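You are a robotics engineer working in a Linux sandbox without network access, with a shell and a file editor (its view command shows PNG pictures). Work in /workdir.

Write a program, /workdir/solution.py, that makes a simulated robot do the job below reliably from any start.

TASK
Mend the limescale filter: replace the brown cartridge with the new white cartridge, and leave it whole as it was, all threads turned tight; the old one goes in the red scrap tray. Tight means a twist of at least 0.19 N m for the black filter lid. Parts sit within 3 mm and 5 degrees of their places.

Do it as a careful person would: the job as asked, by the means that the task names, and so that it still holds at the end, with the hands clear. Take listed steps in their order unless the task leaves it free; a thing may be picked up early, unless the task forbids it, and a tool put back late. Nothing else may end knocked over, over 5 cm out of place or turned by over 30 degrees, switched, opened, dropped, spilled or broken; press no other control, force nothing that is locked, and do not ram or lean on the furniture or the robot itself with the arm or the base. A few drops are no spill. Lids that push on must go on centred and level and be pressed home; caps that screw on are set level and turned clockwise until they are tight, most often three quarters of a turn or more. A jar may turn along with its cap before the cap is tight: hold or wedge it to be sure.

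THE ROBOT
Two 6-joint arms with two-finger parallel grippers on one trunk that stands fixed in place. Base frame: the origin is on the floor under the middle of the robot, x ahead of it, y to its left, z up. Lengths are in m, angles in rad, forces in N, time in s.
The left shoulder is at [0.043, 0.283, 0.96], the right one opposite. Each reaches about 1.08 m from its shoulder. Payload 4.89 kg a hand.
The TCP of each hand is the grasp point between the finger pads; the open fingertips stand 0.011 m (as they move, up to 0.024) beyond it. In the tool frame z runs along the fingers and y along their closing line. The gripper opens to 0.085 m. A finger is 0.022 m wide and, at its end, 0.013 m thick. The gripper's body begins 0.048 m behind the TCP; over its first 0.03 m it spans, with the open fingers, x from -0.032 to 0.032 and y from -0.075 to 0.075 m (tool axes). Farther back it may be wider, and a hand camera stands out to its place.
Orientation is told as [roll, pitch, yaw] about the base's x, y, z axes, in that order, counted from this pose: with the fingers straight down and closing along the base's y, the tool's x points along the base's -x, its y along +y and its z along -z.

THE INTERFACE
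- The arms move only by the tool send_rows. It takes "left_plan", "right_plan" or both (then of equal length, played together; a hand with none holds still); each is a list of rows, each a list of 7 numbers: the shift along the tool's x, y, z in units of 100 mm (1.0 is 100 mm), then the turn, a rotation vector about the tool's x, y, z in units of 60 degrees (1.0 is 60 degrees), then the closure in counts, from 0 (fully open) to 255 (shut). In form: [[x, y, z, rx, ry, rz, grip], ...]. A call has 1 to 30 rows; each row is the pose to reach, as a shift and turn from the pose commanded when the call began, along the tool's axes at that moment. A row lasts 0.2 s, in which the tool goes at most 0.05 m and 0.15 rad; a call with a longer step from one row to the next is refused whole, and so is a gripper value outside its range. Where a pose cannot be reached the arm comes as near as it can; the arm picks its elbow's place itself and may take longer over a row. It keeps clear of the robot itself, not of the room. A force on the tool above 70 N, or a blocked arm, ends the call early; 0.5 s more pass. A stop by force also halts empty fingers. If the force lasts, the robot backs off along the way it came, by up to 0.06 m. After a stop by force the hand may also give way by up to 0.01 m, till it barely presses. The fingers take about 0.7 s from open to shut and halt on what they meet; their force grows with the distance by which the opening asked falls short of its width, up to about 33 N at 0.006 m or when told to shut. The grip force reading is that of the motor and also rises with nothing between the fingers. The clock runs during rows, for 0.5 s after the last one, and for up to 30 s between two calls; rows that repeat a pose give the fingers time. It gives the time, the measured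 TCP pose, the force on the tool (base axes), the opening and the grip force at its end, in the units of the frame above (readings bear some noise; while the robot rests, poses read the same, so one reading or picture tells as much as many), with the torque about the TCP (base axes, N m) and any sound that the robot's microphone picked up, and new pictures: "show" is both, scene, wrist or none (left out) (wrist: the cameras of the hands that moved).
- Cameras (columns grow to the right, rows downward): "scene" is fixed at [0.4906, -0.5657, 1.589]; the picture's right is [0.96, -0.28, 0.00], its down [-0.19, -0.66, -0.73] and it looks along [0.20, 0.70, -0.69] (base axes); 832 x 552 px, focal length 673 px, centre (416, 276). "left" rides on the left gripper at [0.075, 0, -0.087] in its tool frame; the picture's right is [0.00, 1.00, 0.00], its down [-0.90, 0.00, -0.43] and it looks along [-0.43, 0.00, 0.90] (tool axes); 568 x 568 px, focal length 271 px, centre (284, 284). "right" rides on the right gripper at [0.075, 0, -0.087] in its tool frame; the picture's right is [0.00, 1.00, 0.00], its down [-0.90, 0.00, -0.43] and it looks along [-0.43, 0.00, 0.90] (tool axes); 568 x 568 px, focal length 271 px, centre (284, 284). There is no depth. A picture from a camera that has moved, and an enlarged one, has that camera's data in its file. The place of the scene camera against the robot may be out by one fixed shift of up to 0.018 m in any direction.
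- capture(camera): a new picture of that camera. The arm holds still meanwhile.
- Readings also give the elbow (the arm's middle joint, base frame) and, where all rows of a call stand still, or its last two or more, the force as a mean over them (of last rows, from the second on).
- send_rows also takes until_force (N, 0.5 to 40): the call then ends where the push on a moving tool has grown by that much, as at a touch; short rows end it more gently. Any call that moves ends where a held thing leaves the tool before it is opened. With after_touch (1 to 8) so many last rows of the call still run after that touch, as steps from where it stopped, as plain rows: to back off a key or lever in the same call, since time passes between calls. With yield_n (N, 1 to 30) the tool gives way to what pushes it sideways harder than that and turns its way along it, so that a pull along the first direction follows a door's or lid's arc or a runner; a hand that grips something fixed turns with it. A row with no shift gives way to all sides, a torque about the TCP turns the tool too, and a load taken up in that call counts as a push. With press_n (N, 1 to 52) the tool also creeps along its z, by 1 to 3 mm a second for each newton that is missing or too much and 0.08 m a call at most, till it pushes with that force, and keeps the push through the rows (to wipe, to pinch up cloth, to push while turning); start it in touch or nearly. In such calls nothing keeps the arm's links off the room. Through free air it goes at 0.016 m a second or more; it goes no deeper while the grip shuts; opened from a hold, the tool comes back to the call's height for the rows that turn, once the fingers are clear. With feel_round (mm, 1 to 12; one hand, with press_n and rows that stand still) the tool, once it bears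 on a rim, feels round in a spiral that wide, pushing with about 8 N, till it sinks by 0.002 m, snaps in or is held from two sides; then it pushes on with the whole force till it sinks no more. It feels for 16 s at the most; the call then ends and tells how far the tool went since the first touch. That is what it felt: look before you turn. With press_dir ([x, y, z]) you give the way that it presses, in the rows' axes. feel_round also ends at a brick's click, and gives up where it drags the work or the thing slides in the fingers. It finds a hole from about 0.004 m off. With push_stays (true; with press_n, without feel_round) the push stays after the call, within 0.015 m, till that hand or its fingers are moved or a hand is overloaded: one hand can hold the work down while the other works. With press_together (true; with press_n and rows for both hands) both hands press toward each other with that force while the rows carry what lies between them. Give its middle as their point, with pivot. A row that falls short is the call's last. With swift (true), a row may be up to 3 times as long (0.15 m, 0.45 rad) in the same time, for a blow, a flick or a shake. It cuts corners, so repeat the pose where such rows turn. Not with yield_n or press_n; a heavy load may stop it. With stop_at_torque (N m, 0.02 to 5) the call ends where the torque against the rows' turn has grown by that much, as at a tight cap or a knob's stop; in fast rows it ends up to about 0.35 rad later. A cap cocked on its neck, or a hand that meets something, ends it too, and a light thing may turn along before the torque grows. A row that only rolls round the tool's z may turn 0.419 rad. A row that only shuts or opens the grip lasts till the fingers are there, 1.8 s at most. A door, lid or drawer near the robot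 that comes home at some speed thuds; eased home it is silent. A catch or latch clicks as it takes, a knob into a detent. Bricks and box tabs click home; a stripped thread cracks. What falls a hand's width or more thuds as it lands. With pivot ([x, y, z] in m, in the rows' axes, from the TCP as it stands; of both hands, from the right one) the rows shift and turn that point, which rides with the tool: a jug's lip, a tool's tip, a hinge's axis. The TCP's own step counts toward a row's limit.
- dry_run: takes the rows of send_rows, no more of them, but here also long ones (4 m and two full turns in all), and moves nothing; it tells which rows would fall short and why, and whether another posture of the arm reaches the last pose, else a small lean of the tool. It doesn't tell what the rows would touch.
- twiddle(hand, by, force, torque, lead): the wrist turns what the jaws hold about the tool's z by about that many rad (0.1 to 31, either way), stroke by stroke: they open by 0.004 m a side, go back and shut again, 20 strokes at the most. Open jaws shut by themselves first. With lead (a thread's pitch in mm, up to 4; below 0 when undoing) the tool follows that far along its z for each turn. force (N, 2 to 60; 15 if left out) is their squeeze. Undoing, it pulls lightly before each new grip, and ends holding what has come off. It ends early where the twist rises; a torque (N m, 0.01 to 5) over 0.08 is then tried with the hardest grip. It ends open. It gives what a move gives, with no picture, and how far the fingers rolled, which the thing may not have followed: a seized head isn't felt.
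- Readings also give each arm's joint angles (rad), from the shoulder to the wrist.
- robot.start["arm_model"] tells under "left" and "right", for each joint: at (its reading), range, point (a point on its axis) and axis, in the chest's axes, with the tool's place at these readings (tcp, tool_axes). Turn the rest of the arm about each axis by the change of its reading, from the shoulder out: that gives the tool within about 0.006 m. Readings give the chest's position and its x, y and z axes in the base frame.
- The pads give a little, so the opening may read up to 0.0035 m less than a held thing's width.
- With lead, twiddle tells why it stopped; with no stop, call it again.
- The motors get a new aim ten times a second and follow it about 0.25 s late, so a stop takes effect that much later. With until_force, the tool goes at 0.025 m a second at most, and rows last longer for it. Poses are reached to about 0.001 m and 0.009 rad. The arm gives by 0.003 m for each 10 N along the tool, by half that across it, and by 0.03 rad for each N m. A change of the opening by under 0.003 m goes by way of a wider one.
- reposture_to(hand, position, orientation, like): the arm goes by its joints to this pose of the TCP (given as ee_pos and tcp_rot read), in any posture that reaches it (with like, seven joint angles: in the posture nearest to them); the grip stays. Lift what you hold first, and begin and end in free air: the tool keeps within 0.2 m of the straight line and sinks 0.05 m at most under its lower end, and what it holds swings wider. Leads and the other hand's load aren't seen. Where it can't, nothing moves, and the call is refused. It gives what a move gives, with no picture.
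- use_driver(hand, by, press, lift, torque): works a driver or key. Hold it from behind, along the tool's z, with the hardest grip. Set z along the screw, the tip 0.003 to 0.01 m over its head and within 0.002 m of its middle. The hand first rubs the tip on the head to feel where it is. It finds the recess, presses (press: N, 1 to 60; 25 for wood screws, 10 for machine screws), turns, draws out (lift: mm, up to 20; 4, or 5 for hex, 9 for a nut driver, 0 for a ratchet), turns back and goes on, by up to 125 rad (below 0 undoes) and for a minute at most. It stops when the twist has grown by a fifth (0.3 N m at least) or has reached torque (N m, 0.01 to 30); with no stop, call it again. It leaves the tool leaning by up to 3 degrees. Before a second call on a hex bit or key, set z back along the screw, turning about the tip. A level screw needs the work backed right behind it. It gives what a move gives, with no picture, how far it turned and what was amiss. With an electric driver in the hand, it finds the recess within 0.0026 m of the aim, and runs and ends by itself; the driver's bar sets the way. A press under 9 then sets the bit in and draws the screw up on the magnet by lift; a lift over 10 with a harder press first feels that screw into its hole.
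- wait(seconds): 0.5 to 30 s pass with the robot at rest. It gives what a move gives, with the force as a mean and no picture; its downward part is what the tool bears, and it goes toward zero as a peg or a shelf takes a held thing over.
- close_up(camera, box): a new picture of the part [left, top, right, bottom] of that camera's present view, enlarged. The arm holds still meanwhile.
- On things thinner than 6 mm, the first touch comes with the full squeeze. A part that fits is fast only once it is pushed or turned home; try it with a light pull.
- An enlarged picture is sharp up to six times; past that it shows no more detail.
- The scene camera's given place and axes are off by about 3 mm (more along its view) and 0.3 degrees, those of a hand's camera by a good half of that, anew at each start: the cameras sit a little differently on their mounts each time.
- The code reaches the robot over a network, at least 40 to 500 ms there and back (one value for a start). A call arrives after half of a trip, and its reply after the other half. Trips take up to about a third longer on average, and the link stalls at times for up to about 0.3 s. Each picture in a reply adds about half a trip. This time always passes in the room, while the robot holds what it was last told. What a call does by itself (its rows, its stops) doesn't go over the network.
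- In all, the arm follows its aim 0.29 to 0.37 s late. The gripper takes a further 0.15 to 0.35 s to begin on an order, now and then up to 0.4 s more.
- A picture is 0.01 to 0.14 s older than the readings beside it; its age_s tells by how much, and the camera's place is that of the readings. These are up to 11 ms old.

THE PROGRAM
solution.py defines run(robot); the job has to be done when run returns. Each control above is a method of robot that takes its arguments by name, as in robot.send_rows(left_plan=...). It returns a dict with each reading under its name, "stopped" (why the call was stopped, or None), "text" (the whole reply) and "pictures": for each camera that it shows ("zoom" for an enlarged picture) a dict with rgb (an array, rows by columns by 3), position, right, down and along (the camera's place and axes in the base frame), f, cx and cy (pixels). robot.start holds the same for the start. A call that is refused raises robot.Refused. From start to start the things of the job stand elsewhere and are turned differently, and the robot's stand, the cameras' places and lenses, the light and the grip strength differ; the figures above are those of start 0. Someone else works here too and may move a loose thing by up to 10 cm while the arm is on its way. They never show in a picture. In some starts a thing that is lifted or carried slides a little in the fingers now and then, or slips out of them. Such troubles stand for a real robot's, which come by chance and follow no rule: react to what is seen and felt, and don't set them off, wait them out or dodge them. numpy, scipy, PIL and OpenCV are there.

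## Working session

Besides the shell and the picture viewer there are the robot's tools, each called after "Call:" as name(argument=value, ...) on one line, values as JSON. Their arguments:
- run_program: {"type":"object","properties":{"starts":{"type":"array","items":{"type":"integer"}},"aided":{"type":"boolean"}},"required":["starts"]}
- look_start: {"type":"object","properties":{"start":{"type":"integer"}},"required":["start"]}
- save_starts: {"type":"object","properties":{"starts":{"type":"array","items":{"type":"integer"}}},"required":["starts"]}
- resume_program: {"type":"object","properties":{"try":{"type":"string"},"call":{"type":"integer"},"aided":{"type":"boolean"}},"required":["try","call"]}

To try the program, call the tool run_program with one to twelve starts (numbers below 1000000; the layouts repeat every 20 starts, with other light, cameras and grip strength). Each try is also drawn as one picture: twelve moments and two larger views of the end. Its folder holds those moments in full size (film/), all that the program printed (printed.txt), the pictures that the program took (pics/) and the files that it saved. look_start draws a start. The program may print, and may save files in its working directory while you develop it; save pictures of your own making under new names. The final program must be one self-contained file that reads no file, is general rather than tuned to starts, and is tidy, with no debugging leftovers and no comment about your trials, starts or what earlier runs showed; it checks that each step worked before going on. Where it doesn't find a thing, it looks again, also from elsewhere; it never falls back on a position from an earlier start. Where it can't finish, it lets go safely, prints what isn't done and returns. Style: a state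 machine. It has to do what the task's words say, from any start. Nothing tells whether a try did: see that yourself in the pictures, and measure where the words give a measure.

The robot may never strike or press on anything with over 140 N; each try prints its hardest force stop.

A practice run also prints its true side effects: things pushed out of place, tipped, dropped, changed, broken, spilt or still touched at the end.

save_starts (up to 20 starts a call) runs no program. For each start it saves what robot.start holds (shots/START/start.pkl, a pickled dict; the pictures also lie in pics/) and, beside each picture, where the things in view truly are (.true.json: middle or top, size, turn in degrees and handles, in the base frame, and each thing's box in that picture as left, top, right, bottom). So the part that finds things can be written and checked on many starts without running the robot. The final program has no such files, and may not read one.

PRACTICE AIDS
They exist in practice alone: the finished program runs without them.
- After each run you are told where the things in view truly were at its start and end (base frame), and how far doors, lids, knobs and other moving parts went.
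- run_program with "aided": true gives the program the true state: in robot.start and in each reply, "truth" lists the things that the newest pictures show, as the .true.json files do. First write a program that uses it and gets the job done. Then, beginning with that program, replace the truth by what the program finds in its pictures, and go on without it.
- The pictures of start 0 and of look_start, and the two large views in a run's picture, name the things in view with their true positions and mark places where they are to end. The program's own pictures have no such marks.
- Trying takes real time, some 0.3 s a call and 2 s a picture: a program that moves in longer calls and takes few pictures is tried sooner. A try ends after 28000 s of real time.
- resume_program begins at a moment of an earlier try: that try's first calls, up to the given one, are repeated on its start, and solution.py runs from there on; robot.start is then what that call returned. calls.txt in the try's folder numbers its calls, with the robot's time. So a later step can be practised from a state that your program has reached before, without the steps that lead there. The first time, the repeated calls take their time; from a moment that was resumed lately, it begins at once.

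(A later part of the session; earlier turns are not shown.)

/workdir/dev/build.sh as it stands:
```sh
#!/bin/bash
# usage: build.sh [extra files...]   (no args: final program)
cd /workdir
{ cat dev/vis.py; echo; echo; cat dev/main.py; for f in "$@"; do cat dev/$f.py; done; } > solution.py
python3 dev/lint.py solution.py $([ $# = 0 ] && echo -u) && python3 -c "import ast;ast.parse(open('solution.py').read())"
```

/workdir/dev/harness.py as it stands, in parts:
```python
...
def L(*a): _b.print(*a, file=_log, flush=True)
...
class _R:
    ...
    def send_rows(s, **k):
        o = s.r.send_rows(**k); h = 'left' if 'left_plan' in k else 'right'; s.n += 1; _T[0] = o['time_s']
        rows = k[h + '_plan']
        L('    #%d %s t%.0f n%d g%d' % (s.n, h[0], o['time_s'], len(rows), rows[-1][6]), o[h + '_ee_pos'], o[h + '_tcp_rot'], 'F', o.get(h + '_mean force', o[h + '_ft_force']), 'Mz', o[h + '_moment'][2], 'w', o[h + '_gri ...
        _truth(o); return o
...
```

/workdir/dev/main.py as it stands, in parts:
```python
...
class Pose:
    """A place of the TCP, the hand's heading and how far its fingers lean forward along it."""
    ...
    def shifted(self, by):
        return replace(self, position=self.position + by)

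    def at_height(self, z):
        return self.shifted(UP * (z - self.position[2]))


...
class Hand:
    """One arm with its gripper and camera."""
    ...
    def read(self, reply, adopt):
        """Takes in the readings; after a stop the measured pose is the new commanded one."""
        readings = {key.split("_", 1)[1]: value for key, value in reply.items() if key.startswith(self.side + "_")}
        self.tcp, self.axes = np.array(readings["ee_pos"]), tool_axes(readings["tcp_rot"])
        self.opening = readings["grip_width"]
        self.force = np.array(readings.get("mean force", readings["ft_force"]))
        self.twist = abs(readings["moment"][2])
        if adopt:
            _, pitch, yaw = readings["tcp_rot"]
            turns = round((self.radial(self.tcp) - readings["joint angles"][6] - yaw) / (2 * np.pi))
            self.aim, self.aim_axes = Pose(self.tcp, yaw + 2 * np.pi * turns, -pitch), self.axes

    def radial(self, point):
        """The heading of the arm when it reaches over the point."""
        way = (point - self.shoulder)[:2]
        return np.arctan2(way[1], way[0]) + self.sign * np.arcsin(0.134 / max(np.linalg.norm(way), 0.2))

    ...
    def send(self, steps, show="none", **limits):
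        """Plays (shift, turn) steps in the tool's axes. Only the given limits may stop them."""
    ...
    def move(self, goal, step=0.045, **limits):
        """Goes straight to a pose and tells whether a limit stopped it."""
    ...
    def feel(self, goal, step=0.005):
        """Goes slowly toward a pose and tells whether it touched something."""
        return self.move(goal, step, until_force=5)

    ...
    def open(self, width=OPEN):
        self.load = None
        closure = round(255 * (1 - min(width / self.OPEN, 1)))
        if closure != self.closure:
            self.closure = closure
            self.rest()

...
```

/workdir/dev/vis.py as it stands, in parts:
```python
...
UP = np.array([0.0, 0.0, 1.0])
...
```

View /workdir/view/a.png

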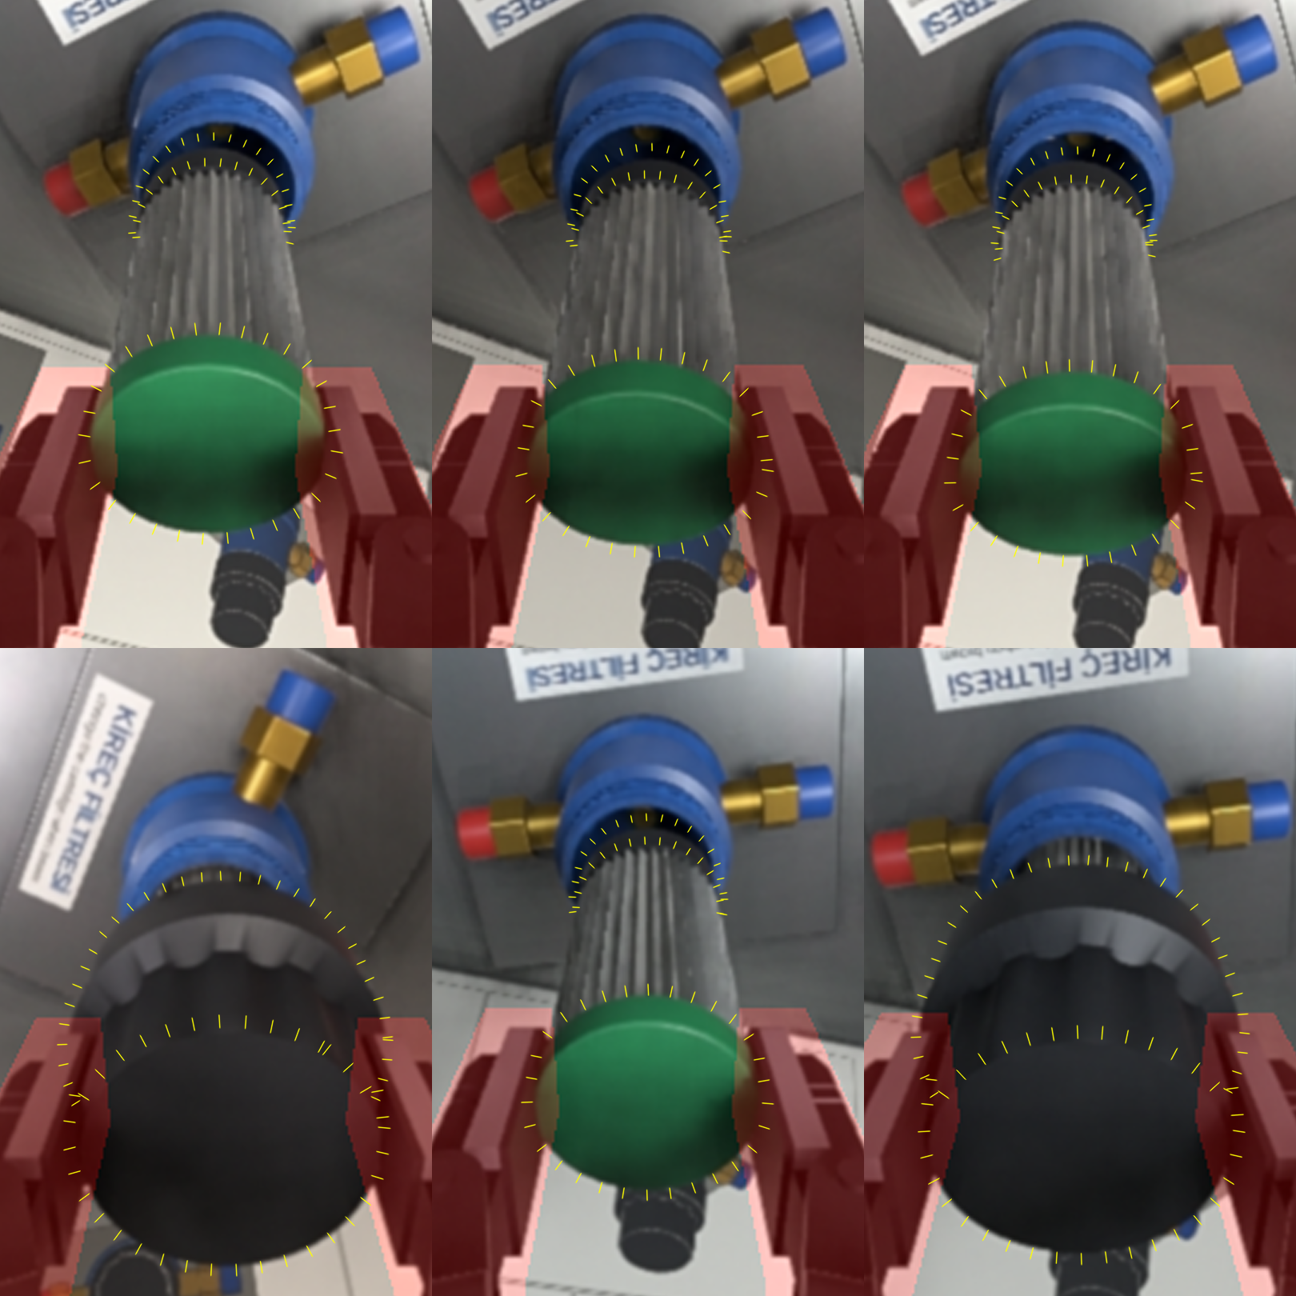

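```bash
cd /workdir; python3 - <<'E'
s=open('dev/main.py').read()
s=s.replace('self.radial(self.tcp) - readings["joint angles"][6] - yaw','self.radial(self.tcp) + self.sign * readings["joint angles"][6] - yaw')
open('dev/main.py','w').write(s)
E
cat > dev/x1.py <<'E'


def mkhand(robot, side, closure):
    robot.start = dict(robot.start); robot.start.setdefault('arm_model', {'left': {'point': [[0.06, 0.42, 0]]}, 'right': {'point': [[0.06, -0.42, 0]]}})
    h = Hand(robot, side); h.closure = closure; return h
def run(robot):
    r = _R(robot); h = mkhand(r, 'right', 255)
    base = Pose(np.array([0.8208, 0.0518, 1.042]), 0.405, 0.2)
    Z = (np.zeros(3), np.zeros(3))
    for dx, dy in ((3.5, 0), (-3.5, 0), (0, 3.5), (0, -3.5), (5.5, 2), (-5.5, -2)):
        L('== offset', dx, dy)
        p = base.shifted(np.array([dx, dy, 0]) / 1e3)
        h.move(p); o = h.send([Z] * 3); M0 = np.array(o['right_moment']); F0 = h.force
        if h.feel(p.shifted(-UP * 0.014), 0.002):
            h.move(h.aim.shifted(-UP * 0.002), 0.002)
            for k in range(2):
                o = h.send([Z] * 3); M = np.array(o['right_moment']); F = h.force
                z = 0.935 - h.tcp[2]; c = np.array([-(M[1] - z * F[0]), M[0] + z * F[1]]) / F[2] + h.tcp[:2] - [0.823, 0.053]
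                L('   M', M, 'F', F, 'contact', c * 1e3)
            h.move(h.aim.shifted(UP * 0.002), 0.002)
            o = r.send_rows(right_plan=[[0, 0, 0, 0, 0, 0, 255]] * 3, press_n=8, feel_round=6, press_dir=[float(x) for x in -UP @ h.axes], show='none')
            L([l for l in o['text'].split('\n') if not l.startswith(('left', 'right', 'chest'))])
            h.read(o, True)
        h.move(h.aim.at_height(1.042), 0.02)
E
dev/build.sh harness x1
```

```text
NO ATTR LEAST_SLACK 474
NO ATTR OPEN 530
lint done
```

Call:
resume_program(try="008_start18", call=128, aided=true)

```text
start 18: the program ran to its end; ended at 452 s after 44 calls; force stops 0; side effects: filter new is still touched; picture: runs/009_start18/film.png
truly, at the start (base frame, m): limescale filter housing middle [0.823, 0.053, 0.887], turned -42.0 degrees; white cartridge middle [0.821, -0.196, 0.891], turned -42.0 degrees; black filter lid middle [0.823, 0.053, 0.942], turned -42.0 degrees; filter scrap top [0.811, 0.301, 0.844], turned -69.0 degrees; red scrap tray middle [0.811, 0.301, 0.857], turned -69.0 degrees; small grey tray middle [0.782, -0.221, 0.846], turned -98.0 degrees
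truly, at the end (base frame, m): limescale filter housing middle [0.823, 0.053, 0.887], turned -42.0 degrees; white cartridge middle [0.818, 0.049, 0.994], turned -21.0 degrees; black filter lid middle [0.747, -0.067, 0.865], turned -161.0 degrees; brown cartridge middle [0.808, 0.302, 0.891], turned -24.0 degrees; filter scrap top [0.811, 0.301, 0.844], turned -69.0 degrees; limescale filter leaflet middle [1.072, 0.057, 0.973], turned -94.0 degrees; red scrap tray middle [0.811, 0.301, 0.857], turned -69.0 degrees; small grey tray middle [0.782, -0.221, 0.846], turned -98.0 degrees
truly, parts that move: bucket handle turns from 93 (shut) to -93 (open) degrees: 93 at the start, 93 to 93 on the way, 93 at the end
```

```bash
cd /workdir; cut -c1-260 runs/009_start18/log.txt | sed -e 's/ q \[[^]]*\]//'
```

```text
       T [('limes', [0.823, 0.053, 0.887], -42.0, 0), ('white', [0.822, 0.05, 0.998], -22.0, 0), ('black', [0.747, -0.067, 0.865], -161.0, 0), ('brown', [0.808, 0.302, 0.891], -24.0, 0), ('red s', [0.811, 0.301, 0.857], -69.0, 0)]
== offset 3.5 0
    #1 r t325 n3 g255 [0.824, 0.0519, 1.0425] [0.002, -0.199, 0.401] F [0.18, -0.08, -0.71] Mz 0.01 w 0.04  
       T [('white', [0.823, 0.052, 0.993], -22.0, 0)]
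    #2 r t326 n3 g255 [0.824, 0.0519, 1.0425] [0.002, -0.199, 0.401] F [0.03, 0.21, -0.6] Mz -0.04 w 0.04  
    #3 r t329 n11 g255 [0.8256, 0.0528, 1.0296] [0.002, -0.199, 0.401] F [-0.05, 0.09, -0.67] Mz 0.02 w 0.04  
       T [('white', [0.824, 0.052, 0.981], -22.0, 0)]
    #4 r t331 n4 g255 [0.8259, 0.0533, 1.0436] [0.002, -0.199, 0.401] F [-0.02, -0.39, -0.36] Mz 0.02 w 0.04  
       T [('white', [0.825, 0.053, 0.994], -22.0, 0)]
== offset -3.5 0
    #5 r t333 n3 g255 [0.8193, 0.0541, 1.0433] [0.002, -0.199, 0.401] F [0.07, 0.23, -0.68] Mz 0.02 w 0.04  
       T [('white', [0.818, 0.054, 0.994], -22.0, 0)]
    #6 r t334 n3 g255 [0.8193, 0.054, 1.0432] [0.002, -0.199, 0.401] F [0.02, 0.02, -0.52] Mz -0.01 w 0.04  
    #7 r t337 n11 g255 [0.818, 0.053, 1.0317] [0.002, -0.201, 0.403] F [0.43, 0.3, 2.1] Mz 0.01 w 0.04  
       T [('white', [0.817, 0.053, 0.983], -22.0, 0)]
    #8 r t339 n4 g255 [0.8188, 0.0524, 1.0436] [0.002, -0.199, 0.401] F [-0.09, -0.06, -0.21] Mz 0.01 w 0.04  
       T [('white', [0.817, 0.052, 0.995], -22.0, 0)]
== offset 0 3.5
    #9 r t341 n3 g255 [0.8219, 0.0553, 1.0433] [0.002, -0.199, 0.401] F [0.25, 0.02, -0.32] Mz 0.0 w 0.04  
       T [('white', [0.821, 0.055, 0.994], -22.0, 0)]
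    #10 r t342 n3 g255 [0.8219, 0.0553, 1.0434] [0.002, -0.199, 0.401] F [0.0, -0.01, -0.49] Mz 0.01 w 0.04  
    #11 r t345 n11 g255 [0.8218, 0.056, 1.0329] [0.002, -0.201, 0.401] F [0.6, -0.1, -0.9] Mz -0.04 w 0.04  STOP stopped in row 10 (right hand): the force on the tool changed by as much as was asked; the commanded pose now 
       T [('white', [0.82, 0.055, 0.983], -22.0, 1)]
    #12 r t347 n5 g255 [0.8218, 0.0557, 1.0328] [0.005, -0.201, 0.401] F [0.12, 0.62, 3.86] Mz 0.01 w 0.04  
    #13 r t349 n3 g255 [0.8218, 0.0556, 1.0328] [0.005, -0.201, 0.401] F [0.42, 0.32, 3.7] Mz 0.0 w 0.04  
   M [0.08 0.09 0.  ] F [0.42 0.32 3.7 ] contact [-36.6259  15.7632]
    #14 r t350 n3 g255 [0.8217, 0.0556, 1.0328] [0.005, -0.201, 0.401] F [0.41, 0.15, 3.65] Mz -0.07 w 0.04  
   M [ 0.07  0.05 -0.07] F [0.41 0.15 3.65] contact [-25.9844  17.7589]
    #15 r t352 n5 g255 [0.8217, 0.0557, 1.0329] [0.003, -0.201, 0.401] F [0.53, 0.58, 2.8] Mz -0.03 w 0.04  
    #16 r t363 n3 g255 [0.8234, 0.0538, 0.9634] [-0.011, -0.206, 0.414] F [0.66, 0.39, 3.79] Mz -0.01 w 0.04  STOP stopped in row 3 (right hand): it sank and bears again, or is held from two sides; the commanded pose is now t
       T [('white', [0.823, 0.053, 0.913], -21.0, 2)]
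['time_s: 363.0', 'the right tool went since the first touch: [0.0021, -0.0019, -0.0697]', 'stopped in row 3 (right hand): it sank and bears again, or is held from two sides; the commanded pose is now the measured one']
    #17 r t366 n8 g255 [0.8241, 0.0533, 1.0411] [0.0, -0.206, 0.412] F [-0.02, 0.04, -0.63] Mz 0.0 w 0.04  
       T [('white', [0.823, 0.053, 0.991], -21.0, 2)]
== offset 0 -3.5
    #18 r t367 n3 g255 [0.8221, 0.0486, 1.0419] [-0.002, -0.197, 0.403] F [-0.35, -0.14, -0.69] Mz 0.01 w 0.04  
       T [('white', [0.82, 0.048, 0.992], -22.0, 1)]
    #19 r t369 n3 g255 [0.8221, 0.0487, 1.0419] [-0.002, -0.197, 0.403] F [-0.19, 0.14, -0.6] Mz -0.01 w 0.04  
    #20 r t371 n11 g255 [0.8211, 0.0484, 1.0328] [-0.004, -0.197, 0.403] F [0.6, 0.9, -0.4] Mz 0.01 w 0.04  STOP stopped in row 9 (right hand): the force on the tool changed by as much as was asked; the commanded pose now l
       T [('white', [0.819, 0.048, 0.983], -22.0, 1)]
    #21 r t373 n5 g255 [0.8207, 0.0477, 1.033] [0.004, -0.203, 0.403] F [0.48, -0.59, 2.95] Mz -0.03 w 0.04  
       T [('white', [0.819, 0.047, 0.983], -22.0, 1)]
    #22 r t375 n3 g255 [0.8206, 0.0477, 1.033] [0.004, -0.203, 0.403] F [0.48, 0.21, 3.93] Mz -0.01 w 0.04  
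   M [-0.03  0.01 -0.01] F [0.48 0.21 3.93] contact [-16.914  -18.1702]
    #23 r t376 n3 g255 [0.8206, 0.0477, 1.033] [0.004, -0.203, 0.403] F [0.46, 0.08, 3.89] Mz -0.04 w 0.04  
   M [-0.02 -0.01 -0.04] F [0.46 0.08 3.89] contact [-11.418  -12.4568]
    #24 r t378 n5 g255 [0.8216, 0.0483, 1.033] [0.003, -0.199, 0.403] F [-0.59, -0.3, 1.14] Mz 0.01 w 0.04  
       T [('white', [0.82, 0.048, 0.983], -22.0, 1)]
    #25 r t396 n3 g255 [0.8173, 0.0468, 1.0334] [0.005, -0.209, 0.392] F [0.18, 1.98, 7.28] Mz 0.0 w 0.0405  
       T [('white', [0.817, 0.049, 0.984], -21.0, 5)]
['time_s: 395.8', 'the right tool went since the first touch: [-0.0042, -0.0015, 0.0003]']
    #26 r t398 n4 g255 [0.8171, 0.0469, 1.0369] [0.004, -0.199, 0.393] F [-0.22, 0.11, -0.73] Mz 0.01 w 0.0405  
       T [('white', [0.816, 0.048, 0.988], -21.0, 5)]
== offset 5.5 2
    #27 r t399 n3 g255 [0.8257, 0.0531, 1.0375] [0.002, -0.192, 0.41] F [-0.06, -0.09, -0.35] Mz -0.01 w 0.0405  
       T [('white', [0.824, 0.055, 0.988], -20.0, 5)]
    #28 r t401 n3 g255 [0.8257, 0.0531, 1.0375] [0.002, -0.192, 0.41] F [0.05, -0.18, -0.57] Mz 0.03 w 0.0405  
    #29 r t403 n11 g255 [0.826, 0.0537, 1.0311] [0.002, -0.192, 0.41] F [0.3, 0.0, -0.4] Mz 0.0 w 0.0405  STOP stopped in row 7 (right hand): the force on the tool changed by as much as was asked; the commanded pose now l
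       T [('white', [0.825, 0.055, 0.982], -20.0, 5)]
    #30 r t405 n5 g255 [0.8259, 0.0537, 1.0311] [0.0, -0.193, 0.41] F [-0.59, -0.16, 3.52] Mz 0.04 w 0.0405  
    #31 r t406 n3 g255 [0.8259, 0.0537, 1.0311] [0.0, -0.193, 0.41] F [-0.44, -0.28, 3.61] Mz 0.0 w 0.0405  
   M [-0.01 -0.06  0.  ] F [-0.44 -0.28  3.61] contact [31.2335  5.3837]
    #32 r t408 n3 g255 [0.8259, 0.0537, 1.0311] [0.0, -0.193, 0.41] F [-0.39, -0.2, 3.35] Mz -0.02 w 0.0405  
   M [-0.03 -0.06 -0.02] F [-0.39 -0.2   3.35] contact [31.9982 -2.5179]
    #33 r t410 n5 g255 [0.8264, 0.0542, 1.0316] [0.002, -0.19, 0.41] F [-0.62, -0.42, 1.1] Mz -0.01 w 0.0405  
    #34 r t427 n3 g255 [0.8207, 0.0525, 1.0284] [0.0, -0.195, 0.44] F [-0.85, -0.45, 7.17] Mz 0.01 w 0.0405  
       T [('white', [0.822, 0.052, 0.98], -19.0, 6)]
['time_s: 427.4', 'the right tool went since the first touch: [-0.0056, -0.0017, -0.0025]']
    #35 r t429 n4 g255 [0.8212, 0.0509, 1.0379] [-0.007, -0.192, 0.439] F [-0.15, -0.29, -0.34] Mz 0.03 w 0.0405  
       T [('white', [0.822, 0.051, 0.989], -19.0, 6)]
== offset -5.5 -2
    #36 r t431 n3 g255 [0.816, 0.0489, 1.0384] [-0.012, -0.193, 0.4] F [-0.14, -0.06, -0.7] Mz -0.04 w 0.0405  
       T [('white', [0.817, 0.048, 0.99], -21.0, 6)]
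    #37 r t432 n3 g255 [0.816, 0.0489, 1.0384] [-0.012, -0.193, 0.4] F [0.06, 0.12, -0.51] Mz 0.02 w 0.0405  
    #38 r t434 n11 g255 [0.8161, 0.0491, 1.0322] [-0.012, -0.193, 0.4] F [-0.3, 0.5, -0.1] Mz 0.03 w 0.0405  STOP stopped in row 7 (right hand): the force on the tool changed by as much as was asked; the commanded pose now l
       T [('white', [0.817, 0.048, 0.984], -21.0, 6)]
    #39 r t436 n5 g255 [0.8166, 0.0482, 1.0323] [-0.005, -0.194, 0.399] F [0.4, -0.07, 3.83] Mz -0.01 w 0.0405  
       T [('white', [0.818, 0.048, 0.984], -21.0, 6)]
    #40 r t438 n3 g255 [0.8166, 0.0483, 1.0322] [-0.005, -0.194, 0.399] F [0.56, -0.31, 3.72] Mz 0.02 w 0.0405  
   M [-0.03 -0.03  0.02] F [ 0.56 -0.31  3.72] contact [-12.9677  -4.6645]
    #41 r t439 n3 g255 [0.8166, 0.0483, 1.0322] [-0.005, -0.194, 0.398] F [0.27, 0.0, 3.78] Mz -0.05 w 0.0405  
       T [('white', [0.817, 0.048, 0.984], -21.0, 6)]
   M [-0.03 -0.01 -0.05] F [0.27 0.   3.78] contact [-10.6974 -12.6365]
    #42 r t441 n5 g255 [0.8167, 0.0482, 1.0323] [-0.004, -0.194, 0.398] F [0.31, 0.04, 0.65] Mz 0.0 w 0.0405  
       T [('white', [0.818, 0.048, 0.984], -21.0, 6)]
    #43 r t450 n3 g255 [0.8148, 0.0492, 1.0088] [0.014, -0.218, 0.405] F [0.74, 0.39, 5.5] Mz 0.01 w 0.0405  STOP stopped in row 3 (right hand): it sank and bears again, or is held from two sides; the commanded pose is now t
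       T [('white', [0.817, 0.051, 0.961], -21.0, 9)]
['time_s: 449.7', 'the right tool went since the first touch: [-0.0016, 0.0007, -0.0234]', 'stopped in row 3 (right hand): it sank and bears again, or is held from two sides; the commanded pose is now the measured one']
    #44 r t452 n6 g255 [0.8153, 0.0484, 1.0417] [0.007, -0.218, 0.407] F [0.37, 0.05, -0.55] Mz -0.01 w 0.0405  
       T [('white', [0.818, 0.049, 0.994], -21.0, 9)]
```

```bash
cd /workdir; grep -h -o "stopped in row.*" runs/00[2-5]*/printed.txt | sed -e 's/row [0-9]*//' -e 's/(.* hand)//' | sort | uniq -c | sort -rn | head -20; grep -h "     >" runs/00[2-5]*/printed.txt | cut -c1-200| sed -e 's/[0-9.-]\+/N/g' | sort | uniq -c | sort -rn | head
```

```text
     17 stopped in  : the force on the tool changed by as much as was asked; the commanded pose now lies on the row's line, as far along as the tool got
      3 stopped in  : the held thing left the tool; the commanded pose is now the measured one
      1 stopped in  : the torque grew by the amount asked; the commanded pose is now the measured one
      1 stopped in  : the force on the tool changed by as much as was asked; the commanded pose now lies on the row's line, as far along as the tool got [{'name': 'limescale filter housing', 'centre': [0.781, 0.001, 0.887], 'size': [0.17, 0.15, 0.095], 'yaw': -75.0, 'tilt': 0, 'foot_top_z': [0.84, 0.935]}, {'name': 'white cartridge', 'centre': [0.634, -0.209, 0.887], 'size': [0.041, 0.041, 0.095], 'yaw': -177.0, 'tilt': 0, 'foot_top_z': [0.84, 0.935]}, {'name': 'black filter lid', 'centre': [0.781, 0.001, 0.947], 'size': [0.066, 0.066, 0.05], 'yaw': -123.0, 'tilt': 0, 'foot_top_z': [0.922, 0.972]}, {'name': 'filter scrap', 'top': [0.781, 0.301, 0.844], 'size': [0.164, 0.164], 'yaw': -100.0}, {'name': 'limescale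 filter leaflet', 'centre': [1.001, 0.028, 0.973], 'size': [0.42, 0.193, 0.265], 'yaw': -89.0, 'tilt': 0, 'foot_top_z': [0.84, 1.105]}, {'name': 'small grey tray', 'centre': [0.762, -0.22, 0.846], 'size': [0.16, 0.16, 0.012], 'yaw': -71.0, 'tilt': 0, 'foot_top_z': [0.84, 0.852]}, {'name': 'red scrap tray', 'centre': [0.781, 0.301, 0.857], 'size': [0.17, 0.17, 0.035], 'yaw': -100.0, 'tilt': 0, 'foot_top_z': [0.84, 0.875]}, {'name': 'measuring jug', 'centre': [1.21, 0.08, 0.912], 'size': [0.173, 0.12, 0.145], 'yaw': -90.0, 'tilt': 0, 'foot_top_z': [0.84, 0.985], 'handles': [[1.21, 0.0, 0.92]]}]
      1      > heard: thud
```

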